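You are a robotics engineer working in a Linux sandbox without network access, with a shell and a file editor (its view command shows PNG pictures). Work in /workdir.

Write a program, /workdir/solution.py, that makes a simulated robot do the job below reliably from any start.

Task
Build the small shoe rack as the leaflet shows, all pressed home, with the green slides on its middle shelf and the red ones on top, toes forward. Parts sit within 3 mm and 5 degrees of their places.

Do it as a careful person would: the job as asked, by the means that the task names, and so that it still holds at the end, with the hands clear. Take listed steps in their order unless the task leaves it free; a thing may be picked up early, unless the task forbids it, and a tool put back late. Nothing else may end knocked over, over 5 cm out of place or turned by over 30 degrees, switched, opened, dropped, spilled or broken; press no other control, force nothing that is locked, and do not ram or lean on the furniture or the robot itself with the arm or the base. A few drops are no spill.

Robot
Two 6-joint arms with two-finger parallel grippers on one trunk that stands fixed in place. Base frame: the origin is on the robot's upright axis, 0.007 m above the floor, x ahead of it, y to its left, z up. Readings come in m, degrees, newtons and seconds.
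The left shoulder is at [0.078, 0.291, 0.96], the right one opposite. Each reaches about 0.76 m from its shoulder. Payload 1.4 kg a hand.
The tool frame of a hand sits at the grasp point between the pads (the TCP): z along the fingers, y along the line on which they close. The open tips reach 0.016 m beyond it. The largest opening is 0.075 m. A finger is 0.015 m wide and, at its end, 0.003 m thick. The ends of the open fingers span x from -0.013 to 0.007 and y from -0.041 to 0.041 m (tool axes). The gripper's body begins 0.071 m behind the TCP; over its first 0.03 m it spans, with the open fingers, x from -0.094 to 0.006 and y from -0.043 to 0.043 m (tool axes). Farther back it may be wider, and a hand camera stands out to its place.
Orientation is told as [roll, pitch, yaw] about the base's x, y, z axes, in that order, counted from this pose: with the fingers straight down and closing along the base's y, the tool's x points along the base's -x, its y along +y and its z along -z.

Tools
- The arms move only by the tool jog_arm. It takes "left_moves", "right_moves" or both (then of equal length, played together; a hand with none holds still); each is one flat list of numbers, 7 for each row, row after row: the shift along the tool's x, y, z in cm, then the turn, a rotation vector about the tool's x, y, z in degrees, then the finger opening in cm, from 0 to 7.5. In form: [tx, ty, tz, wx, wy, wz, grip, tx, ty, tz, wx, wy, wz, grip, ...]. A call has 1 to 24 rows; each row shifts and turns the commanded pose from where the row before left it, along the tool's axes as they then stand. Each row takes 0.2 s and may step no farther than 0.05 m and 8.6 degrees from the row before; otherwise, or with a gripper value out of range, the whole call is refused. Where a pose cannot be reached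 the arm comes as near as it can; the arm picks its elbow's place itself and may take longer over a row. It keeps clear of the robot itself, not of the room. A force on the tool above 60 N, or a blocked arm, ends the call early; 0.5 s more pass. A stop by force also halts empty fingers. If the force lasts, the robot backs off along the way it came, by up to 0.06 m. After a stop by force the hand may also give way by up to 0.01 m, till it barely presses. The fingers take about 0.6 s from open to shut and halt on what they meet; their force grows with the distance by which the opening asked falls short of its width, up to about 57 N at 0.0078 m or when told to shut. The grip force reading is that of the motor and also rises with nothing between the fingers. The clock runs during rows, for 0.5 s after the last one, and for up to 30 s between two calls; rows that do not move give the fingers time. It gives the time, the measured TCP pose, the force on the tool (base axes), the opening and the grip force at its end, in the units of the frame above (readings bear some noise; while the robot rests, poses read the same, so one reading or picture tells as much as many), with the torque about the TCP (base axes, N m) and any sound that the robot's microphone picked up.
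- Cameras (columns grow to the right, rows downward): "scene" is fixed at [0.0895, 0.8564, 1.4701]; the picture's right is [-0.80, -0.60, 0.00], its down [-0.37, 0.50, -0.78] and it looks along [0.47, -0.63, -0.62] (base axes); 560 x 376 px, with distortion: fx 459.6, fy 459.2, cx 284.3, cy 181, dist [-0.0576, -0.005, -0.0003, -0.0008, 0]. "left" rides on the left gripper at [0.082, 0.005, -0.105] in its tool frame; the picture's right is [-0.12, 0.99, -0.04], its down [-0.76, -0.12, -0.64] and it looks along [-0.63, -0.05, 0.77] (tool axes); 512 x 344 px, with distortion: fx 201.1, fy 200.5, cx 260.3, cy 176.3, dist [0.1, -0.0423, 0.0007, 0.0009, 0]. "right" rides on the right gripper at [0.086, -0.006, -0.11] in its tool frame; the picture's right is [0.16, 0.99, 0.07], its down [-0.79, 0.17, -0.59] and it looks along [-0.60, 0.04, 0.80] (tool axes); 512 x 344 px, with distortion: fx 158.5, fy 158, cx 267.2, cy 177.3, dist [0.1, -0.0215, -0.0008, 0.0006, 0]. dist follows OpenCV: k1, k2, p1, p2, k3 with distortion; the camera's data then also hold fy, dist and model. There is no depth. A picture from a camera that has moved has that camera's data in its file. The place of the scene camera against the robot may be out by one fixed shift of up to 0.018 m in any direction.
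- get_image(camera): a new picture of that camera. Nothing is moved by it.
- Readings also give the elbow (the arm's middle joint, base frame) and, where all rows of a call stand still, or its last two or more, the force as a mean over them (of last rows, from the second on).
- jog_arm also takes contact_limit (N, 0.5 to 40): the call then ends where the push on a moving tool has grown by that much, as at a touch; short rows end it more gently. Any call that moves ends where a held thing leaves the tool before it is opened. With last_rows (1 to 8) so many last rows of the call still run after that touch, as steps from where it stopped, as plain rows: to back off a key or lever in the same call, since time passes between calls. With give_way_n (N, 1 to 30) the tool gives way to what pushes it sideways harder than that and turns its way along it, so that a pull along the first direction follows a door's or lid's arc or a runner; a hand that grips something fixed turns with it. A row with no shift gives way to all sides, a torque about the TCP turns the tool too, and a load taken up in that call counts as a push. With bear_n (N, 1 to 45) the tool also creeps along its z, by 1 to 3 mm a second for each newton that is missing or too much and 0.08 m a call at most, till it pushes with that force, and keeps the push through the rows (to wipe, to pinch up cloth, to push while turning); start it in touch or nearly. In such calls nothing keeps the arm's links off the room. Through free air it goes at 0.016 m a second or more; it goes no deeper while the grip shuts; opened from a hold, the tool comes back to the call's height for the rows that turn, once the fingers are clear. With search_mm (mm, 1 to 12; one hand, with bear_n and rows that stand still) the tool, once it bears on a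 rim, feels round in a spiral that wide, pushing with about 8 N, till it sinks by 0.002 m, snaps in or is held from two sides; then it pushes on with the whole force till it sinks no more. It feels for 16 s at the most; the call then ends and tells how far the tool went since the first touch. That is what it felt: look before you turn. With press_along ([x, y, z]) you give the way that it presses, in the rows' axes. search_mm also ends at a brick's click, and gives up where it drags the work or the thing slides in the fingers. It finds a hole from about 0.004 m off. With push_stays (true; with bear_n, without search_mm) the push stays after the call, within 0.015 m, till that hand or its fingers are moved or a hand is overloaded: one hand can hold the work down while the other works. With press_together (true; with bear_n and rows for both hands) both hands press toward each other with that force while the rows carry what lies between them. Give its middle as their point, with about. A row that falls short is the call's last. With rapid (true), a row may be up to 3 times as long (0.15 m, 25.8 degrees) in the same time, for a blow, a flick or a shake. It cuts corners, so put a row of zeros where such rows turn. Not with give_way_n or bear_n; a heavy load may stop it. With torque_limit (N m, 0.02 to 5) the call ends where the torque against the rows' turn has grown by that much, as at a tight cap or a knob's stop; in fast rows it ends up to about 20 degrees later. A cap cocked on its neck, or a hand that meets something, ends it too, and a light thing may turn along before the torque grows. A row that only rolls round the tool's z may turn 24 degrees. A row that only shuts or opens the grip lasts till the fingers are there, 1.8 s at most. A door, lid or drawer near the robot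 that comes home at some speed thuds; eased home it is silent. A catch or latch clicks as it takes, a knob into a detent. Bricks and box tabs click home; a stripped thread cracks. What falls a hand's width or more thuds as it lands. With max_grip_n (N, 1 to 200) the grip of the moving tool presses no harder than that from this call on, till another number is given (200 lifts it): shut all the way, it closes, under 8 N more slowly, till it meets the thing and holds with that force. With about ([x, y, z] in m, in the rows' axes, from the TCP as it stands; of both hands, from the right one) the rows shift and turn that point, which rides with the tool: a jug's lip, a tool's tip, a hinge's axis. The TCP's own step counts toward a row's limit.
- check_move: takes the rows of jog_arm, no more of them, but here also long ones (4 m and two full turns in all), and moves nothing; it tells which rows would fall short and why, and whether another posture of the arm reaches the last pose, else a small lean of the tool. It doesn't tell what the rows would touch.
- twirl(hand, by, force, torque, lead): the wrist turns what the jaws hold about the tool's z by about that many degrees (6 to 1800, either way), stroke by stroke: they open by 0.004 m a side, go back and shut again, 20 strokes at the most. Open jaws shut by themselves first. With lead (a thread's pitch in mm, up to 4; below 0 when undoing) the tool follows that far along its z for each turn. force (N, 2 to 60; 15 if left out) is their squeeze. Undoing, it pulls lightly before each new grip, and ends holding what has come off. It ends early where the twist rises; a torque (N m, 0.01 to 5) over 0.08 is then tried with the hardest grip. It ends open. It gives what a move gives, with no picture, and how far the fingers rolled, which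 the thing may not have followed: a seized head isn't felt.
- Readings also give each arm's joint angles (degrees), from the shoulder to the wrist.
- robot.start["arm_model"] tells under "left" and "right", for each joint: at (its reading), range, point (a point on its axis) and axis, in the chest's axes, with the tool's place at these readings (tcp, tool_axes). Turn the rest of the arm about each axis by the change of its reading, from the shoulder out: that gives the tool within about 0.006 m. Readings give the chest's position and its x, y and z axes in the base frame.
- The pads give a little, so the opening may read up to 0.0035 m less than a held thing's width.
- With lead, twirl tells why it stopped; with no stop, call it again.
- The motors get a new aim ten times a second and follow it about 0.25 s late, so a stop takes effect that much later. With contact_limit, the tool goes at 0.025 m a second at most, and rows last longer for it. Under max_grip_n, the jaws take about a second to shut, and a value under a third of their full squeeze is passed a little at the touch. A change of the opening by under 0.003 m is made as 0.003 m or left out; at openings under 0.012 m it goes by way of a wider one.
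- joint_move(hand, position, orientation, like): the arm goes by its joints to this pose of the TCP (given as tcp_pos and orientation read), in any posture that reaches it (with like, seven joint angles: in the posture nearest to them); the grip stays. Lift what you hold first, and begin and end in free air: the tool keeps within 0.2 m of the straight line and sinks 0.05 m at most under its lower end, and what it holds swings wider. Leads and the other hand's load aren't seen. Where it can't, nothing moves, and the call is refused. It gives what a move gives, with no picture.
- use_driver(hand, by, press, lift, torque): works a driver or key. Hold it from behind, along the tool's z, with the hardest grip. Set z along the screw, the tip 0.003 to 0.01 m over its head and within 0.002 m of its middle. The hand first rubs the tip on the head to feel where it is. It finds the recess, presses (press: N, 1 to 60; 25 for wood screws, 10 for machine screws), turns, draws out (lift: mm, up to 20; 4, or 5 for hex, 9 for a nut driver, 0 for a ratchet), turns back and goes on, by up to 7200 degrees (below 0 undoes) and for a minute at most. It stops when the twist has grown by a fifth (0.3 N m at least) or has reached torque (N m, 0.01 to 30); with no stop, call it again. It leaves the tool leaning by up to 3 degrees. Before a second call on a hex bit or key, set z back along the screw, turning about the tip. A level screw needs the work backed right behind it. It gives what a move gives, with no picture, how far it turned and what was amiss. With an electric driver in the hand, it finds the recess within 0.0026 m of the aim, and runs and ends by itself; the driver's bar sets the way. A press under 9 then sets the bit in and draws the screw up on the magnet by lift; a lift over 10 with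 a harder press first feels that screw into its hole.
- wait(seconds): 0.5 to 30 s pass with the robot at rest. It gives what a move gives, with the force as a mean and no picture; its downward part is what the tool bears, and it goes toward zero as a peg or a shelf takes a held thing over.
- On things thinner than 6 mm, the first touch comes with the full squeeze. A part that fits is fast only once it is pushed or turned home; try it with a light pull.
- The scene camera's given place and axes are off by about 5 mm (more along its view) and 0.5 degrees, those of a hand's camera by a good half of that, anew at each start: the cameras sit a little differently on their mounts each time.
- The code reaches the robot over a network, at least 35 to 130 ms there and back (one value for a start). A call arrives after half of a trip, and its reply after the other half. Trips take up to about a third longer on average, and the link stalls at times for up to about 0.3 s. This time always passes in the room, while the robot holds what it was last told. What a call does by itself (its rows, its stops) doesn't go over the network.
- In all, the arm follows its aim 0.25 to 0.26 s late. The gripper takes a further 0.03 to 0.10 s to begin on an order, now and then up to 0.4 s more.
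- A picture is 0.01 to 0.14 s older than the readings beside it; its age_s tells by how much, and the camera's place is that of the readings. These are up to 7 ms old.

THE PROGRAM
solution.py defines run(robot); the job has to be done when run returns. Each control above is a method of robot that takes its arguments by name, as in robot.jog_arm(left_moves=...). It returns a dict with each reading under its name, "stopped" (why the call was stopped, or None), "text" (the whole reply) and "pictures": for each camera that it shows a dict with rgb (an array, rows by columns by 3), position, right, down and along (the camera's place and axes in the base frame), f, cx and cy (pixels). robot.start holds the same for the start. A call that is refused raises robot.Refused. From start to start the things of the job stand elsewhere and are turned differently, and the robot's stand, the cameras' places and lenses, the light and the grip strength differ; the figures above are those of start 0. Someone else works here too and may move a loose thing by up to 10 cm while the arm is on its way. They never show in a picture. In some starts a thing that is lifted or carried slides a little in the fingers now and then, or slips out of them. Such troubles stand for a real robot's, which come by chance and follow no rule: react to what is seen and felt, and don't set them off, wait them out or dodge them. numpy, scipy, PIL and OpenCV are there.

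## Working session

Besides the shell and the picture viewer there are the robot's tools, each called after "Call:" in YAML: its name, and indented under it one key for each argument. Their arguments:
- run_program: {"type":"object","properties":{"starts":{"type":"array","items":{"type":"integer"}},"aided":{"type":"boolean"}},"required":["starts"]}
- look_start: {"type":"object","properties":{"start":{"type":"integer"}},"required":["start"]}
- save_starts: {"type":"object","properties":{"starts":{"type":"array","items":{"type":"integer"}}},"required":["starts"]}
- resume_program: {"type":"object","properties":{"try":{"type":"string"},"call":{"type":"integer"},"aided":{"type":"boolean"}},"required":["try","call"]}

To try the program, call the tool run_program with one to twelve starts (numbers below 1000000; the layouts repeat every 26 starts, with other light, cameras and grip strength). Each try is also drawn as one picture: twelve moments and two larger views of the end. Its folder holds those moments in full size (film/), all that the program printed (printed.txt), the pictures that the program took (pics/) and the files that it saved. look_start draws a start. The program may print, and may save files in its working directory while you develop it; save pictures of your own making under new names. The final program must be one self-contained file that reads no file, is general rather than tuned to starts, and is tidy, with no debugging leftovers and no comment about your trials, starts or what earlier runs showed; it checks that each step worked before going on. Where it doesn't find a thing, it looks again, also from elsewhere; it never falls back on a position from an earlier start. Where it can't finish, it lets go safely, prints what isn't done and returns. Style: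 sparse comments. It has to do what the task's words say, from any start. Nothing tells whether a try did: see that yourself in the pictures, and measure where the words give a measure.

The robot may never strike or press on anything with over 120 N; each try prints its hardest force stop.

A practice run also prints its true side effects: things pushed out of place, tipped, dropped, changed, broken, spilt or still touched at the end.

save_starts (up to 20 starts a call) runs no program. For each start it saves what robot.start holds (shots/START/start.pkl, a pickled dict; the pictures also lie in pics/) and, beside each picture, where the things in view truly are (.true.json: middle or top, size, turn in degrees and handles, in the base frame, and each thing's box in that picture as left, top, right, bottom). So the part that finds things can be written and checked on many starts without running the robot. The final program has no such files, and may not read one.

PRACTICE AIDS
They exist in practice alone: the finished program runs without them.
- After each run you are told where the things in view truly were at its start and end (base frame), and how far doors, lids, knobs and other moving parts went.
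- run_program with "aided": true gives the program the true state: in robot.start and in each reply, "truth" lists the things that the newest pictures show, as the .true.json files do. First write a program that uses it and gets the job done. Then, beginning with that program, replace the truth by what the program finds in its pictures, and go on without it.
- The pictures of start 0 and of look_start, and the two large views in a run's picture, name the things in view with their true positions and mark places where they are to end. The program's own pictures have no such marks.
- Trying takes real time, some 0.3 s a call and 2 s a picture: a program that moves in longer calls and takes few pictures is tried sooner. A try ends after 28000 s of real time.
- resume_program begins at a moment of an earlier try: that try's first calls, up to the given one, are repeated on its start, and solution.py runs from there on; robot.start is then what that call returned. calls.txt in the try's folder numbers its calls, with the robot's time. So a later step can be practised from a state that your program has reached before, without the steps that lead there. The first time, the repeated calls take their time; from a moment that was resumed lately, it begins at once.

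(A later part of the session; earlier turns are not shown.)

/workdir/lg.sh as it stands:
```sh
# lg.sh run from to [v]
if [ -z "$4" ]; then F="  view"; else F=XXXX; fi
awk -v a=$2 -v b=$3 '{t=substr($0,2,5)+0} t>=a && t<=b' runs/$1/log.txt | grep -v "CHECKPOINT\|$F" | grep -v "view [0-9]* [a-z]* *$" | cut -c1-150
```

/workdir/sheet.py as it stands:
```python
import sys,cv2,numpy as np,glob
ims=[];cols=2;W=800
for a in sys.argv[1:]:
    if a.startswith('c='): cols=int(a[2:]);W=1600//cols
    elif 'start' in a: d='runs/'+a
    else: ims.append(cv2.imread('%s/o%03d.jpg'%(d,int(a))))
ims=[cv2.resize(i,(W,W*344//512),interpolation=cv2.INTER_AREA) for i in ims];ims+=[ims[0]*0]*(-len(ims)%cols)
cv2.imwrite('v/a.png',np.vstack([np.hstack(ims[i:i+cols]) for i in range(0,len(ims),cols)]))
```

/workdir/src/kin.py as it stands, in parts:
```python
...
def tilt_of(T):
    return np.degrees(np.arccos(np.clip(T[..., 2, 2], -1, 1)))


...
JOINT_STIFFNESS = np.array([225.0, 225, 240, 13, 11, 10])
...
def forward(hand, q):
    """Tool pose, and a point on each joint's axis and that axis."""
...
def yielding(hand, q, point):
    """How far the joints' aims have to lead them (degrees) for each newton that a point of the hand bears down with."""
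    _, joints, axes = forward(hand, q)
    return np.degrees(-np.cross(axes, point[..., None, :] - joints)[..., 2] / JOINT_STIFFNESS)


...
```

```bash
cd /workdir && cat src/world.py
```

```text
# ---------------------------------------------------------------- where everything is

ROBOT_BOX = np.array([[-0.25, -0.425, 0.795], [0.165, 0.425, 0.865]])


def spread(mm, deg):
    """Standard deviations of a pose, from millimetres and degrees."""
    return np.r_[np.ones(3) * mm / 1000, np.radians(np.ones(3) * deg)]


class Thing:
    """Its parent is None (the room), a hand or another thing. T is None while its place is unknown."""

    def __init__(self, name, shape, colour=None):
        self.name, self.shape, self.colour = name, shape, colour
        self.parent, self.T, self.fit, self.done, self.girth = None, None, None, False, 0.0

    def placed(self):
        return self.T is not None and (not isinstance(self.parent, Thing) or self.parent.placed())

    def root(self):
        """The thing that this one moves with."""
        return self.parent.root() if isinstance(self.parent, Thing) and self.shape is not SLIDE else self


class World:
    """A Kalman filter over the things' poses and size, the work's height and the errors of arms and cameras."""

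    PLAY = np.array([0.12, 0.1, 0.12, 0.25, 0.3, 0.4, 0.0003, 0.0003, 0.0003])

    def __init__(self, start):
        self.rng = np.random.default_rng(0)
        self.x, self.P, self.at = np.zeros(0), np.zeros((0, 0)), {}
        self.shelves = [Thing("shelf", SHELF, "pale") for _ in range(3)]
        self.slides = [Thing(f"{c} slide", SLIDE, c) for c in ("green", "green", "red", "red")]
        self.tubes = [Thing("tube", TUBE) for _ in BLOCK_HOLES]
        self.block = Thing("tube block", BLOCK, "wood")
        self.things = self.shelves + [self.block] + self.slides + self.tubes
        self.add("size", [1.0], [0.05])
        self.add("floor", [0.75], [0.015])
        self.add("scene", 0, spread(11, 0.7))
        self.q, self.width, self.lens, self.mount = {}, {}, {}, {}
        for hand in SIDE:
            self.add((hand, "joints"), 0, [1.0, 1.0, 1.2, 2.2, 2.2, 3.0])
            self.add((hand, "sag"), [1.0, 1.0, 0.0], [1.0, 1.5, 4.0])
            self.add((hand, "base"), 0, [0.002] * 3)
            self.add((hand, "tool"), 0, spread(2, 1))
            self.add((hand, "mount"), 0, spread(2.5, 0.35))
            self.add((hand, "play"), 0, self.PLAY)
            self.lens[hand] = View(hand, start["pictures"][hand])
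            self.mount[hand] = inv(read_pose(start, hand)) @ self.lens[hand].T
        self.lens["scene"] = View("scene", start["pictures"]["scene"])
        for thing in self.things:
            self.add(thing, 0, np.zeros(6))
        for tube, hole in zip(self.tubes, BLOCK_HOLES):
            self.put(tube, self.block, shift(*hole), spread([0.6, 0.6, 0.4], 0.5))
        self.fences, self.ground = [(np.eye(4), ROBOT_BOX)], None
        self.read(start)

    # -- the filter

    def add(self, key, mean, sigma):
        self.at[key] = slice(len(self.x), len(self.x) + len(sigma))
        self.x, self.P = np.pad(self.x, (0, len(sigma))), np.pad(self.P, (0, len(sigma)))
        self.renew(key, sigma)
        self.x[self.at[key]] = mean

    def renew(self, key, sigma, kept=0.0):
        at, kept = self.at[key], kept * np.ones(len(sigma))
        self.x[at] *= kept
        self.P[at] *= kept[:, None]
        self.P[:, at] *= kept
        self.P[at, at] += np.diag(np.square(sigma) * (1 - kept ** 2))

    def get(self, key, X=None):
        return (self.x if X is None else X)[..., self.at[key]]

    def linear(self, value, x):
        values = value(x + 1e-6 * np.eye(len(x) + 1, len(x), -1))
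        return values[0], (values[1:] - values[0]).T / 1e-6

    def doubt(self, value):
        H = self.linear(value, self.x)[1]
        return H @ self.P @ H.T

    def fuse(self, value, info, pull=0.0):
        """Takes in a measurement of value(x), given as its information matrix and vector."""
        x = self.x
        for _ in range(2):
            seen, H = self.linear(value, x)
            PH = self.P @ H.T
            gain = PH @ inv(np.eye(len(H)) + info @ H @ PH)
            x = self.x + gain @ (pull - info @ (seen + H @ (self.x - x)))
        P = self.P - gain @ info @ PH.T
        self.x, self.P = x, (P + P.T) / 2

    def assume(self, residual, sigma):
        self.fuse(residual, np.diag(1 / np.square(sigma)))

    def read(self, reply):
        for hand in SIDE:
            q = inverse(hand, read_pose(reply, hand))[0]
            moved = np.abs(q - self.q.get(hand, q))
            backlash = (np.minimum(moved, 0.1) / self.PLAY[:6]) ** 2 / 2
            self.renew((hand, "play"), self.PLAY, np.exp(-np.r_[moved / 3 + backlash, [moved.max() / 20] * 3]))
            self.q[hand], self.width[hand] = q, reply[hand + "_width"]

    # -- poses, for the estimate or for a stack X of states

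    @property
    def size(self):
        return self.get("size")[0]

    @property
    def floor(self):
        return self.get("floor")[0]

    def hand(self, hand, X=None, q=None):
        q = self.q[hand] if q is None else q
        T, joints, axes = forward(hand, q)
        weight_at = (T[..., None, :3, 3] + 2 * joints[..., 4:5, :]) / 3
        levers = -np.cross(axes, weight_at - joints)[..., 1:4, 2]
        play = self.get((hand, "play"), X)
        q = q + self.get((hand, "joints"), X) + play[..., :6] + (self.get((hand, "sag"), X) * levers) @ np.eye(3, 6, 1)
        base = pose(np.eye(3), self.get((hand, "base"), X) + play[..., 6:])
        return base @ forward(hand, q)[0] @ twist(self.get((hand, "tool"), X))

    def joints_for(self, hand, goal):
        """Joint readings at which the hand truly has this pose, and the room that they leave."""
        q, room = inverse(hand, goal)
        for _ in range(2):
            q, room = inverse(hand, goal @ inv(self.hand(hand, q=q)) @ forward(hand, q)[0])
        return q, room

    def camera(self, camera, X=None, q=None):
        if camera == "scene":
            return self.lens[camera].T @ twist(self.get(camera, X))
        return self.hand(camera, X, q) @ self.on_hand(camera, X)

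    def on_hand(self, hand, X=None):
        return self.mount[hand] @ twist(self.get((hand, "mount"), X))

    def place(self, thing, X=None):
        if thing is None:
            return np.eye(4)
        if thing in SIDE:
            return self.hand(thing, X)
        return self.within(thing.parent, thing.T @ twist(self.get(thing, X)), X)

    def within(self, parent, T, X=None):
        """Pose in the room of a pose in a parent; in a thing it is given at the nominal size."""
        return self.place(parent, X) @ (scaled(T, self.get("size", X)) if isinstance(parent, Thing) else T)

    def relative(self, thing, parent, X=None):
        T = inv(self.place(parent, X)) @ self.place(thing, X)
        return scaled(T, 1 / self.get("size", X)) if isinstance(parent, Thing) else T

    def outline(self, thing):
        return apply(self.place(thing), thing.shape.points * self.size)

    def put(self, thing, parent, T, sigma):
        thing.parent, thing.T = parent, T
        self.renew(thing, sigma)

    def attach(self, thing, parent):
        T, at = self.relative(thing, parent), self.at[thing]
        F = np.eye(len(self.x))
        F[at] = self.linear(lambda X: untwist(inv(T) @ self.relative(thing, parent, X)), self.x)[1]
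        self.x[at], self.P = 0, F @ self.P @ F.T
        thing.parent, thing.T = parent, T

    def loosen(self, thing, sigma, frame=None):
        """The thing may have moved by so much, in the axes of frame and about its origin."""
        A = np.eye(4) if frame is None else inv(self.place(thing)) @ frame
        G = np.kron(np.eye(2), A[:3, :3])
        G[:3, 3:] = np.cross(A[:3, 3], A[:3, :3].T).T
        thing.T = thing.T @ twist(self.get(thing))
        self.x[self.at[thing]] = 0
        self.P[self.at[thing], self.at[thing]] += G * np.square(sigma) @ G.T

    def stir(self, thing, mm, deg):
        """The thing may have slid: any way in a hand, else along what it lies on."""
        if thing.parent in SIDE:
            self.loosen(thing, spread([mm, mm / 3, mm], [deg, 1.5 * deg, deg]), self.hand(thing.parent))
        else:
            self.loosen(thing, spread([mm, mm, mm / 10], [deg / 6, deg / 6, deg]), shift(*self.place(thing)[:3, 3]))

    def swings(self, thing):
        """Turns about the line between the pads by which a held thing may have swung down."""
        x, _, z = apply(thing.T, thing.shape.middle * self.size)
        down = -self.hand(thing.parent)[2, :3]
        most = wrap(np.degrees(np.arctan2(down[0], down[2]) - np.arctan2(x, z)))
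        return np.sign(most) * np.arange(30, min(abs(most), 90) + 10, 25)

    def rest(self, thing, lying, level):
        """The thing lies on the work as in this pose: level on the mat, or perhaps partly off it."""
        def residual(X):
            T = self.place(thing, X)
            return np.c_[T[:, 2, 3:] - self.get("floor", X) - lying[2, 3] * self.get("size", X), T[:, :2, :3] @ lying[2, :3]]
        self.assume(residual, (spread(0.4, 0.2) if level else spread(2.5, 1.2))[2:5])

    def vagueness(self, thing):
        """How far off a thing's place beside the first shelf may be."""
        return np.sqrt(np.trace(self.doubt(lambda X: self.relative(thing, self.shelves[0], X)[:, :3, 3])) / 3 + 1e-12)

    def known(self):
        return [thing for thing in self.things if thing.placed()]

    def snapshot(self, thing):
        return thing.parent, thing.T, self.x.copy(), self.P.copy()

    def restore(self, thing, snapshot):
        thing.parent, thing.T, self.x, self.P = *snapshot[:2], snapshot[2].copy(), snapshot[3].copy()

    def fallen(self):
        return [tube for tube in self.tubes if tube.parent is None]

    def held(self, hand):
        return next((thing for thing in self.known() if thing.parent == hand), None)

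    # -- what stands in the way

    def mark_out(self):
        """Notes where the work surely bears, and fences off what lies behind and beside the things."""
        self.ground = np.vstack([apply(self.place(thing), box_corners(*thing.shape.boxes[0])[::2] * self.size / 2)[:, :2]
                                 for thing in self.known() if thing.parent is None])
        frame = self.place(self.shelves[0]) @ self.facing(self.shelves[0])
        points = apply(inv(frame), np.vstack([self.outline(thing) for thing in self.known()]))
        right, back = points.max(0)[:2] + [0.12, 0.03]
        self.fences += [(frame, np.array([[-2, back, -1], [2, 2, 0.25]])), (frame, np.array([[right, -2, -1], [2, 2, 2]])),
                        (frame, np.array([[-2, back + 0.12, -1], [2, 2, 2]]))]

    def ground_spots(self, n):
        """Up to n spots where the work surely bears."""
        hull, spots = cv2.convexHull(np.float32(self.ground)), self.rng.uniform(self.ground.min(0), self.ground.max(0), (n, 2))
        return np.array([[*spot, self.floor] for spot in spots if cv2.pointPolygonTest(hull, tuple(spot), False) > 0])

    def facing(self, shelf):
        """The turn that makes a shelf's y point away from the robot."""
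        return pose(rz(0 if self.place(shelf)[0, 1] > 0 else 180))

    def boxes(self, skip=(), solid=True):
        """Frames and corners of the fences' and things' boxes. If solid, a fitted shelf fills the room under it."""
        pairs = list(self.fences)
        for thing in self.known():
            if thing not in skip:
                under = STOREY * (solid and thing.shape is SHELF and isinstance(thing.parent, Thing))
                pairs += zip(itertools.repeat(self.place(thing)), (thing.shape.boxes - [under * UP, 0 * UP]) * self.size)
        return inv(np.array([T for T, _ in pairs])), np.array([box for _, box in pairs])

    def top(self, P):
        """The height of the shelf, block or work under each point."""
        heights = np.full(P.shape[:-1], self.floor)
        for thing in filter(Thing.placed, self.shelves + [self.block]):
            corner = thing.shape.points.max(0) * self.size
            local = apply(inv(self.place(thing)), P)
            over = (np.abs(local[..., :2]) < corner[:2]).all(-1) & (local[..., 2] > corner[2])
            heights = np.maximum(heights, over * (P[..., 2] - local[..., 2] + corner[2]))
        return heights

    def roofed(self, thing):
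        """Whether part of a thing lies under a shelf, or nearly."""
        P = self.outline(thing) + ring(0.006, 0)[:, None]
        return (self.top(P + UP) > P[..., 2] + 0.05).any()

    def balls(self, hand, q=None, width=None):
        """Centres and radii of the balls of a hand and its arm."""
        q = self.q[hand] if q is None else q
        own = hand_balls(self.width[hand] if width is None else width, self.mount[hand][:3, 3])
        centres, radii = link_balls(*forward(hand, q)[1:])
        return np.concatenate([apply(self.hand(hand, q=q), own[:, :3]), centres], -2), np.r_[own[:, 3], radii]

    def screens(self, camera, skip=()):
        """The boxes and balls that can hide something from a camera."""
        frames, boxes = (a[len(self.fences):] for a in self.boxes(skip, False))
        balls = [self.balls(hand) for hand in SIDE if hand != camera]
        return (frames, boxes + [[-0.002, -0.002, 0], [0.002, 0.002, 0]],
                np.vstack([c for c, _ in balls]), np.concatenate([r for _, r in balls]) + 0.007)

    def obstacles(self, hand, skip=(), solid=True):
        return (*self.boxes(skip, solid), self.floor), self.balls(OTHER[hand])

    # -- looking

    def view(self, camera, picture):
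        view = View(camera, picture)
        if camera != "scene":
            self.mask_hand(view)
        return view

    def mask_hand(self, view):
        view.cover([apply(inv(self.on_hand(view.camera)), piece) for piece in hand_pieces(self.width[view.camera])])

    def take(self, fit, seen, prior):
        self.fuse(seen, inv(fit.spread) - inv(prior), np.linalg.solve(fit.spread, fit.shift))

    def see_fingers(self, view):
        hand, edges = view.camera, finger_edges(self.width[view.camera])
        T = inv(self.on_hand(hand))

        def seen(X):
            return untwist(inv(self.on_hand(hand, X) @ T))

        prior = self.doubt(seen)
        fit = Fit(view, -view.soft.max(2), T, prior, lambda _: edges, np.zeros(6))
        if fit.share > 0.6:
            self.take(fit, seen, prior)

    def match(self, view, thing):
        """The best fit of a thing near where it should be; None if too little of it can be seen."""
        def in_camera(X=None):
            return scaled(inv(self.camera(view.camera, X)) @ self.place(thing, X), 1 / self.get("size", X))

        def visible_edges(at):
            shown, whole = [], 0
            for n, (part, A, screens) in enumerate(parts):
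                edges = part.shape.edges(inv(at @ A)[:3, 3], squash)
                edges = np.c_[apply(A, edges[:, :3]), edges[:, 3:9] @ np.kron(np.eye(2), A[:3, :3].T), edges[:, 9], [n] * len(edges)]
                whole += len(edges)
                edges = edges[view.shows(apply(at, edges[:, :3]))[1]]
                shown.append(edges[~hidden(camera[:3, 3], apply(camera, apply(at, edges[:, :3]) * self.size), *screens)])
            edges = np.vstack(shown)
            edges = edges[(edge_frame(view, at, edges)[2] * edges[:, 6:9]).sum(1) * shape.inset > 0.55]
            return edges if len(edges) > min(0.3 * whole, 70 * len(parts) ** 0.6) else edges[:0]

        shape, T, camera = thing.shape, in_camera(), self.camera(view.camera)
        squash = self.width[thing.parent] / thing.girth if thing.parent in SIDE and shape is SLIDE else 1.0
        parts = [(part, self.relative(part, thing), self.screens(view.camera, [part]))
                 for part in self.things if part is thing or part.parent is thing is self.block]
        edges = visible_edges(T)
        if not len(edges):
            return None
        image = view.tinted(None if shape is BLOCK else thing.colour)

        def seen(X):
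            return untwist(inv(T) @ in_camera(X))

        prior = self.doubt(seen) + np.diag(spread(0.01, 0.005) ** 2)
        J = np.c_[edges[:, 6:9], np.cross(edges[:, :3], edges[:, 6:9])]
        blur = np.sqrt(((J @ prior) * J).sum(1).mean()) / shape.inset
        starts = likely_shifts(view, image, T, prior, blur, edges, shape.inset, self.rng)
        fits = [Fit(view, image, T, prior, visible_edges, start, thing.colour in VIVID) for start in starts]
        for fit in fits:
            for met in (fit.met[fit.edges[:, 10] == n] for n in range(len(parts)) if fit.count):
                fit.share = min(fit.share, 0.25 + (met.sum() + 8) / (len(met) + 8))
        fit = max(fits, key=lambda fit: fit.count * fit.share)
        bare = thing.parent is None and not any(other.parent is thing for other in self.things)
        if shape is SHELF and bare and 0.55 < fit.share < 0.9:
            # The slots repeat, so a fit that is off by one of them meets many edges, too.
            rivals = [Fit(view, image, fit.pose @ shift(*way * step), prior, visible_edges, np.zeros(6))
                      for step in np.diag(SLOT_PITCH) for way in (1, -1)]
            fit.share *= not any(rival.share > fit.share + 0.05 and rival.count > 0.7 * fit.count for rival in rivals)
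        fit.seen, fit.prior, fit.blur = seen, prior, blur
        return fit

    def locate(self, view, thing):
        """True if the thing was seen about where expected, False if not, None if that place can't be seen."""
        fit = self.match(view, thing)
        if fit is None:
            return None
        if fit.share < (0.8 if fit.blur > 2 else 0.6) or fit.surprise > 6 or colour_share(view, thing, fit) < 0.5:
            return None if fit.washed_out > 0.3 else False
        self.take(fit, fit.seen, fit.prior)
        thing.fit = fit
        return True

    def regauge(self, view, thing):
        """Tells whether a hand's camera missed a thing only because the arm is farther off than usual."""
        before, at = self.P.copy(), self.at[view.camera, "play"]
        self.P[at, at] += np.diag(4 * self.PLAY) ** 2
        fit = self.match(view, thing)
        if fit and fit.share > 0.8 and self.locate(view, thing):
            return True
        self.P = before
        return False

    def see_foot(self, views, tube):
        """Moves a held tube along its axis to where its even colour ends in the pictures; tells whether that was far."""
        T, shifts, score = self.place(tube), np.arange(-0.03, 0.03, 0.001), 0
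        way = UP * np.sign(TUBE_LENGTH / 2 - (inv(T) @ self.hand(tube.parent))[2, 3])
        for view in views:
            camera = self.camera(view.camera)
            edges = TUBE.edges(apply(inv(T), camera[:3, 3]) / self.size)
            P = apply(T, edges[np.argsort(edges[:, 6:9] @ way)[-5:], :3] * self.size + shifts[:, None, None] * way)
            uv, shown = view.shows(apply(inv(camera), P))
            shown = shown.all(1) & ~hidden(camera[:3, 3], P.mean(1), *self.screens(view.camera, [tube]))
            colour = sample(view.tinted(None), uv).mean(1)
            change = np.tanh(length(colour[4:] - colour[:-4]) / 50)
            before = np.r_[np.ones(5), np.maximum.accumulate(change)[:-5]]
            score = score + (change - 2 * np.maximum(before - 0.15, 0)) * (np.convolve(~shown, np.ones(11), "same") == 0)[2:-2]
        slip = shifts[2 + np.argmax(score - 0.3 * np.tanh(np.abs(shifts[2:-2]) / 0.006))]
        if abs(slip) > 0.0025:
            tube.T = tube.T @ shift(*slip * way)
        return abs(slip) > 0.0025

    def candidates(self, view, thing, lying, count=4):
        """Poses, turned from `lying` about the upright, at which the thing's outline shows in a plan view."""
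        edges = thing.shape.edges(apply(inv(lying), 9 * UP))
        top = apply(lying, edges[:, :3] * self.size)[:, 2].mean()
        cell, corner = 0.003, np.array([0.1, -0.75])
        ground = np.dstack([*(np.mgrid[:260, :510] * cell + corner[:, None, None]), np.full((260, 510), top)])
        uv, ok = view.shows(apply(inv(self.camera(view.camera)), ground))
        ok = np.float32(ok)
        plan = sample(view.tinted(thing.colour or "pale"), uv) * ok
        plan = np.tanh((plan - cv2.GaussianBlur(plan, (0, 0), 4) / (cv2.GaussianBlur(ok, (0, 0), 4) + 1e-6)) / 25) * ok
        yaws = np.arange(0, 360, 15) if thing.shape is SLIDE else np.arange(0, 180, 4)
        scores = []
        for yaw in yaws:
            R, stencil = (rz(yaw) @ lying[:3, :3])[:2], np.zeros((131, 131), np.float32)
            for way in (-1, 1):
                at = np.int32(np.round((edges[:, :3] + way * thing.shape.inset * edges[:, 6:9]) @ R.T * self.size / cell))
                np.add.at(stencil, tuple(np.clip(at.T + 65, 0, 130)), -way / len(edges))
            scores.append(cv2.filter2D(plan, -1, stencil, borderType=cv2.BORDER_CONSTANT))
        best, turn, found = np.max(scores, 0), np.argmax(scores, 0), []
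        for _ in range(count):
            i, j = np.unravel_index(best.argmax(), best.shape)
            found.append(pose(rz(yaws[turn[i, j]]), [*ground[i, j, :2], 0]) @ lying)
            cv2.circle(best, (int(j), int(i)), 14, -9, -1)
        return found

    def search(self, view, thing, ways):
        """Looks for a thing all over a picture. A way is how it may lie: its turn and height over the work."""
        before, best = self.snapshot(thing), None
        slide, was = thing.shape is SLIDE, yaw_of(self.place(thing)) if thing.placed() else 0
        for lying in ways:
            metric = shift(z=self.floor) @ scaled(lying, self.size)
            for T, turn in itertools.product(self.candidates(view, thing, metric), (0, 180)):
                if not slide and not -90 <= wrap(yaw_of(T) + turn - was) < 90:
                    continue
                self.put(thing, None, pose(rz(turn) @ T[:3, :3], T[:3, 3]), spread([30 if thing is self.block else 9, 9, 9], 9 if slide else 3))
                if self.ground is None or not slide:
                    self.rest(thing, lying, self.ground is None and thing.shape is not SHELF)
                fit = None if self.overlaps(thing) else self.match(view, thing)
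                if fit and fit.share > 0.8 and colour_share(view, thing, fit) > 0.7:
                    self.loosen(thing, spread([100, 100, 0], [0, 0, 45]), shift(*T[:3, 3]))
                    self.take(fit, fit.seen, fit.prior)
                    merit = fit.count * fit.share ** 4
                    if not self.overlaps(thing) and (best is None or merit > best[0]):
                        best, thing.fit = (merit, self.snapshot(thing)), fit
                self.restore(thing, before)
        if best:
            self.restore(thing, best[1])
        return bool(best)

    def overlaps(self, thing):
        core = apply(self.place(thing), (thing.shape.points + thing.shape.middle) / 2 * self.size)
        frames, boxes = self.boxes([other for other in self.things if thing in (other, other.parent, other.root())], False)
        inside = apply(frames, core)
        return ((inside > boxes[:, :1]) & (inside < boxes[:, 1:])).all(2).any(0).mean() > 0.15


def colour_of(view, thing, fit):
    """Red over green and blue over green, as logarithms, just inside the edges."""
    uv = view.project(apply(fit.pose, fit.edges[:, :3] - thing.shape.inset * fit.edges[:, 6:9]))[0]
    logs = np.log(sample(view.soft, uv) + 5)
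    return logs[:, ::2] - logs[:, 1:2]


def colour_share(view, thing, fit):
    red, blue = colour_of(view, thing, fit).T
    test = {"green": (red < -0.2) & (blue < -0.15), "red": red > 0.5, "wood": (red - blue > 0.1) | (fit.edges[:, 10] > 0)}
    return np.mean(test.get(thing.colour, True))


def hidden(eye, P, frames, boxes, centres, radii):
    """Whether boxes or balls lie between eye (one, or one for each point) and the points P."""
    eye = np.atleast_2d(eye)
    a = apply(frames, eye)
    step = apply(frames, P) - a + 1e-12
    t0, t1 = (boxes[:, :1] - a) / step, (boxes[:, 1:] - a) / step
    near, far = np.minimum(t0, t1).max(2), np.maximum(t0, t1).min(2)
    ray, to_ball = P - eye, centres[:, None] - eye
    t = np.clip((to_ball * ray).sum(2) / (ray * ray).sum(1), 0, 1)
    return ((near < far) & (near < 1) & (far > 0)).any(0) | (length(to_ball - t[..., None] * ray) < radii[:, None]).any(0)


def box_distance(P, box):
    d = np.abs(P - box.mean(0)) - (box[1] - box[0]) / 2
    return length(np.maximum(d, 0)) + np.minimum(d.max(-1), 0)


def clearance(P, radii, frames, boxes, floor):
    """Least distance of each set of balls (P, radii) from boxes and from the work's top, up to about 0.05 m."""
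    flat = np.float32(P.reshape(-1, 3))
    room = np.minimum(flat[:, 2] - floor, 0.1)
    for T, box in zip(np.float32(frames), np.float32(boxes)):
        local = T[:3, :3] @ flat.T + T[:3, 3:]
        near = np.flatnonzero(((local > box[0, :, None] - 0.1) & (local < box[1, :, None] + 0.1)).all(0))
        room[near] = np.minimum(room[near], box_distance(local[:, near].T, box))
    return (room.reshape(P.shape[:-1]) - radii).min(-1)


def self_distance(P, radii, upper_arm):
    """Least distance of each set of balls from the arms' bases and from an upper arm."""
    start, way = upper_arm[..., :1, :], upper_arm[..., -1:, :] - upper_arm[..., :1, :]
    t = np.clip(((P - start) * way).sum(-1) / (way * way).sum(-1), 0, 1)
    from_base = np.maximum(np.abs(P) - arm_base("left"), [-1, -1, 0])
    return (np.minimum(length(P - start - t[..., None] * way) - 0.042, length(from_base) - 0.067) - radii).min(-1)


def ball_distance(P, radii, centres, other_radii):
    P, centres = np.float32(P), np.float32(centres)
    square = (P * P).sum(-1)[..., None] - 2 * P @ centres.T + (centres * centres).sum(1)
    return ((np.sqrt(np.abs(square)) - np.float32(other_radii)).min(-1) - radii).min(-1)
```

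```bash
cd /workdir && cat src/eyes.py; grep -n "SOCKET_DEPTH =" src/shapes.py; grep -n "SOCKET_DEPTH" src/shapes.py | head -3; diff <(sed -n '/def press/,/def room/p' old/src10/arms.py) <(sed -n '/def press/,/def room/p' src/arms.py)
```

```text
# ---------------------------------------------------------------- finding things

# Places to look round from (for the left hand, mirrored for the right): x, y, z, heading, tilt.
LOOKOUTS = [(0.36, 0.37, 1.05, -8, 24), (0.40, 0.17, 1.08, -28, 32), (0.33, 0.20, 1.03, 25, 12), (0.50, 0.30, 1.03, -60, 38),
            (0.24, 0.42, 1.02, 0, 2), (0.54, 0.36, 1.05, 10, 36)]


def lookout(hand, n):
    x, y, z, heading, tilt = LOOKOUTS[n]
    return pose(tool_axes(SIDE[hand] * heading, tilt), (x, SIDE[hand] * y, z))


def lying(thing):
    """How a thing lies on the work."""
    if thing.shape is TUBE:
        return pose(ry(90), (-TUBE_LENGTH / 2, 0, TUBE_RADIUS))
    return shift(z=SHELF_HEIGHT if thing.shape is SHELF else 0.0)


class Eyes:
    def __init__(self, robot, world, arms):
        self.robot, self.world, self.arms = robot, world, arms
        self.gauged, self.first_views = {"scene"}, []

    def view(self, camera):
        return self.world.view(camera, self.robot.get_image(camera=camera)["pictures"][camera])

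    def tour(self):
        """Pictures of all cameras, with the free hands at one lookout after another."""
        world, arms = self.world, self.arms
        for n in range(len(LOOKOUTS)):
            for hand in SIDE:
                q = world.joints_for(hand, lookout(hand, n))[0]
                outmost = max((SIDE[hand] * world.place(thing)[1, 3] for thing in world.known()), default=1)
                risky = n > 2 and world.ground is None and LOOKOUTS[n][1] > outmost + 0.08  # a wall may stand beyond the things
                if not risky and not world.held(hand) and arms.room(hand, q, world.obstacles(hand), OPEN) > 0.04:
                    arms.opening[hand] = OPEN
                    with contextlib.suppress(Trouble):
                        arms.travel(hand, lookout(hand, n))
            yield [self.view(camera) for camera in ("scene", *SIDE)]

    def survey(self):
        """Finds all things and, from the shelves' patterns, the errors of arms and cameras."""
        world = self.world
        colours = {camera: {} for camera in world.lens}

        def scan(view):
            self.first_views.append((view, world.q.get(view.camera)))
            for shelf in set(world.shelves) & self.scan(view):
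                colours[view.camera][shelf] = np.median(colour_of(view, shelf, shelf.fit), 0)

        for hand in SIDE:
            world.see_fingers(world.lens[hand])
            world.mask_hand(world.lens[hand])
        scan(world.lens["scene"])
        for n, views in enumerate(self.tour()):
            for view in views:
                scan(view)
            compared = [seen for seen in colours.values() if len(seen) == 3]
            if n >= 2 and compared and len(world.known()) == len(world.things) and all(colours[hand] for hand in SIDE):
                break
        else:
            missing = {thing.name for thing in world.things if not thing.placed()}
            raise Trouble("not found: " + (", ".join(missing) or "a clear view of the shelves"))
        tone = {shelf: sum(seen[shelf] for seen in compared) for shelf in world.shelves}
        blue = min(tone, key=lambda shelf: tone[shelf] @ [1, -1])
        world.shelves = [blue] + sorted(set(tone) - {blue}, key=lambda shelf: tone[shelf] @ [1, 0.5])
        for shelf, colour in zip(world.shelves, ("blue", "cream", "pink")):
            shelf.name, shelf.colour = colour + " shelf", colour
        world.rest(blue, lying(blue), True)
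        world.mark_out()

    def review(self):
        """Looks round till every thing has been seen again, where it was or elsewhere."""
        world, seen, sightings = self.world, set(), []
        for thing in world.known():
            if thing.root() is thing:
                world.stir(thing, 3, 2)
        for views in self.tour():
            for view in views:
                seen |= self.scan(view, seen | {thing.root() for thing in seen})
                sightings.append(Sighting(world, view, world.camera(view.camera)))
            if all(thing in seen and world.vagueness(thing) < 0.003 or thing.done or thing.parent in (*SIDE, world.block) for thing in world.things):
                break
        for slide in (slide for slide in world.slides if slide.placed() and slide.parent is None):
            T = world.place(slide)
            top = world.top(T[:3, 3] + 0.01 * UP)
            if abs(T[2, 3] - top) < 0.006 and tilt_of(T) < 7:
                world.rest(slide, shift(z=(top - world.floor) / world.size), False)
        for tube in world.fallen():
            self.hunt(tube, sightings)

    def hunt(self, tube, sightings):
        """Takes a closer look at where a fallen tube seems to lie, till that place stands the test."""
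        world, middle = self.world, np.zeros(3)
        old = [Sighting(world, view, world.camera(view.camera, q=q)) for view, q in self.first_views]
        for _ in range(5):
            tube.T = None
            T, merit = TubeHunt(world, old, sightings).best()
            spots = apply(T, np.outer([0, 0.5, 1], TUBE_LENGTH * world.size * UP))
            log("hunt", merit, spots[1], tilt_of(T))
            if merit < 0.15:
                return
            world.put(tube, None, T, spread(0.5, 0.5))
            world.loosen(tube, spread([2, 2, 4], 2), pose(T[:3, :3], spots[1]))
            if length(spots[1] - middle) < 0.02:
                return
            middle = spots[1]
            shelf = min(filter(Thing.placed, world.shelves), key=lambda shelf: length(world.place(shelf)[:3, 3] - middle))
            for hand in (hand for hand in SIDE if not world.held(hand)):
                with contextlib.suppress(Trouble):
                    self.watch(hand, [shelf, tube], spots)
                    view = self.view(hand)
                    world.locate(view, shelf)
                    sightings += 2 * [Sighting(world, view, world.camera(hand))]
                    self.arms.park(hand)

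    def scan(self, view, sure=()):
        """The things that a picture shows; those that aren't where they were are looked for all over it."""
        world, seen = self.world, set()
        fits = {shelf: shelf.placed() and world.match(view, shelf) for shelf in world.shelves}
        for shelf in sorted((s for s in fits if fits[s]), key=lambda s: -fits[s].count * fits[s].share ** 4):
            if world.locate(view, shelf):
                seen.add(shelf)
                self.gauged.add(view.camera)
        if view.camera not in self.gauged and any(shelf.placed() for shelf in world.shelves):
            return seen
        for thing in world.things:
            if thing in seen or thing.shape is TUBE and (thing.done or thing.parent in (None, world.block)):
                continue
            found = world.locate(view, thing) if thing.placed() else False
            if found is False and thing.parent not in SIDE and not thing.done and thing not in sure:
                found = thing.shape is not TUBE and world.search(view, thing, self.ways(thing))
            if found:
                seen.add(thing)
        return seen

    def ways(self, thing):
        """How a thing may lie. Once the job has begun, a slide may have fallen on a shelf."""
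        world, heights = self.world, {0.0}
        if thing.shape is SLIDE and world.ground is not None:
            heights |= {SHELF_HEIGHT + n * STOREY * shelf.done for n, shelf in enumerate(world.shelves)}
        return [shift(z=height) @ lying(thing) for height in sorted(heights)]

    def look(self, cameras, things, wary=False):
        """Takes new pictures and returns the things that they show. If wary, what is held is expected to have slipped."""
        world, seen, denied, sound = self.world, set(), set(), set()
        views = [self.view(camera) for camera in cameras]
        for thing in world.known():
            if thing.root() is thing:
                world.stir(thing, 0.3, 0.3 if thing.parent in SIDE else 0.15)
        anchors = [shelf for shelf in world.shelves if shelf.parent not in SIDE]
        slipping = [thing for thing in things if wary and thing.parent in SIDE]
        for group in (anchors, [thing for thing in things if thing not in anchors + slipping]):
            for view, thing in itertools.product(views, group):
                found = world.locate(view, thing) if thing.placed() else None
                if found:
                    seen |= {thing, thing.root()}
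                    sound.add(view)
                elif found is False:
                    denied.add((view, thing))
            for view, thing in list(denied):
                if view not in sound and view.camera in SIDE and thing in seen and world.regauge(view, thing):
                    denied.remove((view, thing))
                    sound.add(view)
        for thing in things:
            doubted = thing in slipping or any((view, thing) in denied for view in views)
            if doubted and (thing.root() not in seen or thing.parent in SIDE or thing.shape is SLIDE):
                if self.follow(thing, sorted(views, key=lambda view: (view, thing) not in denied)):
                    seen |= {thing, thing.root()}
            if thing in slipping and thing in seen and thing.shape is TUBE and world.see_foot(views, thing):
                self.follow(thing, views)
        return seen

    def follow(self, thing, views):
        """Looks ever farther round a thing's place, and keeps the place on which the pictures agree best."""
        world, root, held = self.world, thing.root(), thing.parent in SIDE
        before = world.snapshot(root)
        best = 0, before
        trials = [(0, 0, 0), (3, 2, 0), (8, 8, 0)]
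        if held:
            trials = [(2, 2.5, 0), (6, 8, 0), (10, 20, 0)] + [(6, 8, swing) for swing in world.swings(thing) if thing.shape is not SHELF]
        for n, (mm, deg, swing) in enumerate(trials):
            root.T = pose(ry(swing)) @ root.T
            world.stir(root, mm, deg)
            fits = [world.locate(view, thing) and thing.fit for view in views]
            merit = 0.85 ** min(n, 3) * sum(0.5 if fit is None else fit and fit.share ** 4 for fit in fits)
            if any(fit and fit.share > 0.8 * bool(swing) for fit in fits) and merit > best[0]:
                best = merit, world.snapshot(root)
            world.restore(root, before)
            if False not in fits and all(fit.share > 0.8 * held for fit in fits if fit):
                break
        world.restore(root, best[1])
        return best[0] > 0

    def confirm(self, cameras, things):
        seen = self.look(cameras, things, True)
        for thing in things:
            if thing.root() not in seen:
                raise Trouble(f"the {thing.name} isn't seen where it should be")

    def sight(self, camera, poses, things, focus):
        """Information on how two things stand to each other that a camera would get from each of the poses."""
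        world, lens, doubt = self.world, self.world.lens[camera], 0
        for thing in things:
            own = thing.shape.marks
            P = apply(world.place(thing), own * world.size)
            ray = P - poses[:, None, :3, 3]
            eyes = np.repeat(poses[:, :3, 3], len(P), 0)
            shown = lens.shows(apply(inv(poses), P))[1]
            shown &= ~hidden(eyes, eyes + ray.reshape(-1, 3), *world.screens(camera, [thing])).reshape(shown.shape)
            weight = shown * (lens.f[0] / np.maximum(length(ray), 0.15) / 0.2) ** 2 / len(P)
            if thing.shape is SHELF:
                weight *= np.clip(-3 * unit(ray)[..., 2] - 0.5, 0.02, 1) ** 2
            weight *= np.clip(5 * shown.mean(1, keepdims=True) - 1.5, 0, 1)
            across = np.eye(3) - unit(ray)[..., None] * unit(ray)[..., None, :]
            J = point_motion(P - focus)
            doubt = doubt + inv(np.einsum("pia,np,npij,pjb->nab", J, weight, across, J, optimize=True) + np.diag(spread(30, 3) ** -2))
        return inv(doubt)

    def vantage(self, hand, things, spots):
        """A pose from which this hand's camera best helps the others to see how two things meet at the spots."""
        world, focus, n = self.world, spots.mean(0), 4000
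        heading, tilt, roll, far = world.rng.uniform([-150, 15, -70, 0.13], [150, 100, 70, 0.45], (n, 4)).T
        axes = tool_axes(heading, tilt) @ rz(roll + 90)
        cameras = pose(axes @ rot(world.rng.normal([0.1, 0, 0], [0.25, 0.35, 0], (n, 3))), focus - far[:, None] * axes[..., 2])
        poses = cameras @ inv(world.on_hand(hand))
        q, room = world.joints_for(hand, poses)
        keep = np.flatnonzero(room > 8)
        keep = keep[self.arms.room(hand, q[keep], world.obstacles(hand), OPEN) > 0.035][:300]
        if not len(keep):
            return None
        info = self.sight(hand, cameras[keep], things, focus)
        for camera in world.lens:
            info += 0.3 * self.sight(camera, world.camera(camera)[None], things, focus)
        J = point_motion(spots - focus) * [[1], [1], [0.5]]
        error = np.sqrt(np.einsum("pia,nab,pib->n", J, inv(info), J) / len(spots))
        return poses[keep[np.argmin(error * (1 + length(q[keep] - world.q[hand]) / 600))]]

    def watch(self, hand, things, spots):
        vantage = self.vantage(hand, things, spots)
        if vantage is not None:
            self.arms.opening[hand] = OPEN
            self.arms.travel(hand, vantage)
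6:BOSS_AT, BOSS_RADIUS, SOCKET_RADIUS, SOCKET_DEPTH = np.array([0.1376, 0.0625]), 0.0124, 0.0084, 0.012
6:BOSS_AT, BOSS_RADIUS, SOCKET_RADIUS, SOCKET_DEPTH = np.array([0.1376, 0.0625]), 0.0124, 0.0084, 0.012
11:STOREY = TUBE_LENGTH + SHELF_HEIGHT - 2 * SOCKET_DEPTH
4a5,8
> 
>         def sunk(hand):
>             return (forward(hand, rest[hand])[0] - forward(hand, self.world.q[hand])[0])[2, 3]
> 
15,16c19
<             sunk = max((forward(hand, q)[0] - forward(hand, self.world.q[hand])[0])[2, 3] for hand, q in rest.items())
<             if all(spent) or self.stopped or sunk > 0.014 + 0.0006 * force:
---
>             if all(spent) or self.stopped or max(map(sunk, rest)) > 0.014 + 0.0006 * force:
19a23,25
>         for hand, q in rest.items():  # only what the arm has bent is taken back, lest fingers that have slid pull the part out
>             lowered = shift(z=min(self.BENDING * self.force[hand][2] - sunk(hand), 0)) @ forward(hand, q)[0]
>             rest[hand] = np.clip(inverse(hand, lowered)[0], JOINT_LOW, JOINT_HIGH)
```

```bash
cd /workdir && cat > t47.py <<'E'
from off import *
from scipy.optimize import nnls
np.set_printoptions(precision=2,suppress=True,linewidth=170)
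R=[]
for d in sorted(sum((glob.glob(f'runs/{r}_start*') for r in sys.argv[1:]),[])):
    if not os.path.exists(d+'/moves.pkl'): continue
    M=pickle.load(open(d+'/moves.pkl','rb'));i=0
    while i<len(M):
        if M[i][1]!='press': i+=1;continue
        k=i
        while k<len(M) and M[k][1]=='press': k+=1
        if len({m[0] for m in M[i:k]})==1 and k-i>=3:
            h=M[i][0];q0=M[i][3];T=forward(h,q0)[0];z=lambda q:1000*(T-forward(h,q)[0])[2,3]
            a,b=M[i],M[k-2]
            lev=np.radians(yielding(h,q0,T[:3,3]))*JOINT_STIFFNESS
            R.append((d[5:],round(a[8]),180-tilt_of(T),(z(b[5])-z(a[5]))/(b[7][2]-a[7][2]),b[7][2],z(b[5]),z(M[k-1][5]),M[k-1][7][2],lev,(M[k-1][5]-q0)[3:]))
        i=k
A=np.array([np.r_[r[8]**2,1] for r in R]);y=np.array([r[3] for r in R]);ok=(y>0)&(y<2)
c=nnls(A[ok],y[ok])[0];print(len(R),c,np.percentile(y-A@c,[1,5,25,50,75,95,99]))
for i in list(np.argsort(A@c-y)[:22])+[i for i,r in enumerate(R) if '048_start176' in r[0] and r[1]<400]:
    r=R[i];print(r[0],r[1],'tilt %.0f slope %.2f F %.0f sunk %.0f back %.0f F %.0f'%r[2:8],'pred %.2f'%(A[i]@c),r[9])
E
python t47.py 044 046 047 048
```

```text
259 [ 0.    0.97  0.81 11.21  0.    0.    0.17] [-0.3  -0.26 -0.1   0.    0.11  0.25  0.37]
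044_start49 650 tilt 34 slope 1.10 F 22 sunk 13 back 1 F 0 pred 0.55 [0.32 0.02 0.05]
044_start43 646 tilt 41 slope 0.94 F 20 sunk 10 back 1 F 0 pred 0.40 [-0.14 -0.35  0.31]
044_start49 697 tilt 32 slope 0.90 F 22 sunk 13 back 2 F -4 pred 0.52 [-0.57  0.04 -0.26]
046_start67 90 tilt 45 slope 1.17 F 24 sunk 18 back 0 F 2 pred 0.80 [ 0.05  0.24 -0.29]
048_start182 542 tilt 55 slope 1.32 F 25 sunk 28 back 9 F 5 pred 0.97 [-5.41 -0.21  0.15]
047_start176 243 tilt 15 slope 0.75 F 28 sunk 13 back -1 F -2 pred 0.43 [ 0.1  -0.02  0.07]
046_start163 670 tilt 38 slope 0.96 F 24 sunk 16 back 1 F 1 pred 0.67 [-0.57  0.1   0.01]
048_start176 773 tilt 73 slope 1.48 F 23 sunk 25 back 2 F 5 pred 1.20 [-6.42 -0.66 -0.84]
047_start169 88 tilt 44 slope 0.88 F 29 sunk 20 back 1 F 0 pred 0.60 [ 0.38  0.21 -0.31]
047_start177 119 tilt 23 slope 0.67 F 24 sunk 9 back 1 F -0 pred 0.40 [-0.5  -0.05  0.07]
047_start174 623 tilt 29 slope 0.74 F 18 sunk 6 back 1 F 3 pred 0.48 [-0.68  0.04  0.08]
048_start176 931 tilt 75 slope 1.47 F 21 sunk 26 back 4 F 5 pred 1.21 [-6.46 -0.84 -0.5 ]
047_start173 118 tilt 28 slope 0.74 F 29 sunk 13 back 0 F -0 pred 0.49 [ 0.02 -0.24 -0.11]
046_start164 643 tilt 50 slope 1.09 F 19 sunk 11 back 2 F 0 pred 0.85 [-0.47  0.01 -0.01]
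044_start57 222 tilt 11 slope 0.61 F 28 sunk 10 back 1 F 0 pred 0.37 [-0.19  0.   -0.03]
044_start49 559 tilt 64 slope 0.99 F 24 sunk 20 back 3 F -5 pred 0.75 [0.39 0.18 0.14]
047_start169 148 tilt 19 slope 0.69 F 28 sunk 15 back 2 F -1 pred 0.47 [-0.29 -0.01  0.03]
048_start178 637 tilt 25 slope 0.69 F 28 sunk 14 back 2 F 2 pred 0.46 [-0.31 -0.04 -0.29]
044_start57 676 tilt 24 slope 0.66 F 28 sunk 13 back 1 F -4 pred 0.44 [ 0.05  0.32 -0.08]
044_start57 72 tilt 45 slope 0.99 F 26 sunk 18 back -0 F -1 pred 0.77 [-0.44 -0.57 -0.13]
047_start174 69 tilt 44 slope 1.06 F 23 sunk 21 back 2 F -2 pred 0.84 [ 0.15  0.16 -0.01]
046_start161 128 tilt 30 slope 0.78 F 25 sunk 14 back 0 F -1 pred 0.57 [ 0.09 -0.23 -0.1 ]
048_start176 82 tilt 63 slope 1.06 F 31 sunk 24 back 2 F 6 pred 0.94 [-2.48  0.95  0.76]
048_start176 133 tilt 40 slope 0.89 F 32 sunk 21 back 3 F 10 pred 0.76 [-1.92  0.18  0.29]
048_start176 188 tilt 28 slope 0.56 F 35 sunk 19 back 3 F 2 pred 0.55 [-0.95  0.26  0.04]
048_start176 239 tilt 15 slope 0.56 F 28 sunk 12 back 1 F 1 pred 0.43 [-0.22 -0.09 -0.02]
```

```bash
cd /workdir; bash lg.sh 047_start176 552 568 v | cut -c1-130; bash lg.sh 044_start45 610 623 v | cut -c1-130
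```

```text
[  552 #402]   view 199 right tu13(72,1.00,0.3)
[  552 #402]   view 200 left bl1(185,0.86,0.3) pi0(116,1.00,0.3) tu13(84,1.00,0.7)
[  552 #402] seen [0.3 0.1 7.4] [ 2.4  1.9 -0.1] aim [0. 0.]
[  554 #405]   view 201 right tu13(72,0.99,0.4)
[  554 #405]   view 202 left bl1(187,0.87,0.1) pi0(116,1.00,0.2) tu13(69,0.97,0.4)
[  554 #405] seen [ 0.  -0.4 -5.7] [3.1 1.9 0.6] aim [0. 0.]
[  556 #408]   view 203 right tu13(71,0.97,0.2)
[  556 #408]   view 204 left bl1(184,0.85,0.1) pi0(116,1.00,0.2) tu13(65,0.97,0.5)
[  556 #408] seen [ 0.8 -0.5 -9.9] [3.  2.9 2.3] aim [0. 0.]
[  566 #415]   view 205 left bl1(189,0.88,0.1) pi0(116,1.00,0.2) tu13(68,0.97,0.3) tu13(70,0.99,0.9)
[  566 #415]   view 206 right tu13(75,1.00,0.4) tu13(68,0.89,0.3)
[  566 #415] after pressing [[ 1.5 -0.2 20. ]]
[  568 #416] TROUBLE the tube isn't in its socket
[  568 #416] > draw_back
[  611 #472]   view 238 right tu9(76,0.94,0.1)
[  611 #472]   view 239 left bl0(237,0.97,0.2) cr2(284,0.96,0.2) tu9(78,0.93,0.7)
[  611 #472] seen [ 0.9 -0.2 -5.4] [3.4 1.  0.7] aim [0. 0.]
[  612 #475]   view 240 right tu9(71,0.93,0.1)
[  612 #475]   view 241 left bl0(237,0.97,0.2) cr2(279,0.94,0.2) tu9(72,0.92,0.5)
[  612 #475] seen [  1.8  -0.3 -10.5] [3.4 0.4 1.8] aim [0. 0.]
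[  622 #482]   view 242 left bl0(240,0.98,0.1) cr2(281,0.95,0.3) tu9(71,0.91,0.1) tu9(78,0.90,1.6)
[  622 #482]   view 243 right tu9(73,0.96,0.1) tu9(78,0.92,1.2)
[  622 #482] after pressing [[-1.2 -0.7 12.8]]
```

```bash
cd /workdir && python sheet.py c=4 047_start176 204 205 203 206 044_start45 241 242 240 243 && python - <<'E'
import cv2,numpy as np
ims=[cv2.imread(f'/workdir/runs/{d}/o{n}.jpg') for d,ns in (('047_start176',(204,205,203,206)),('044_start45',(241,242,240,243))) for n in ns]
print(ims[0].shape)
H,W=ims[0].shape[:2]
ims=[cv2.resize(i[H*3//10:,W*3//10:W*7//10],(400,470)) for i in ims]
cv2.imwrite('/workdir/v/a.png',np.vstack([np.hstack(ims[:4]),np.hstack(ims[4:])]))
E
```

```text
(688, 1024, 3)
```

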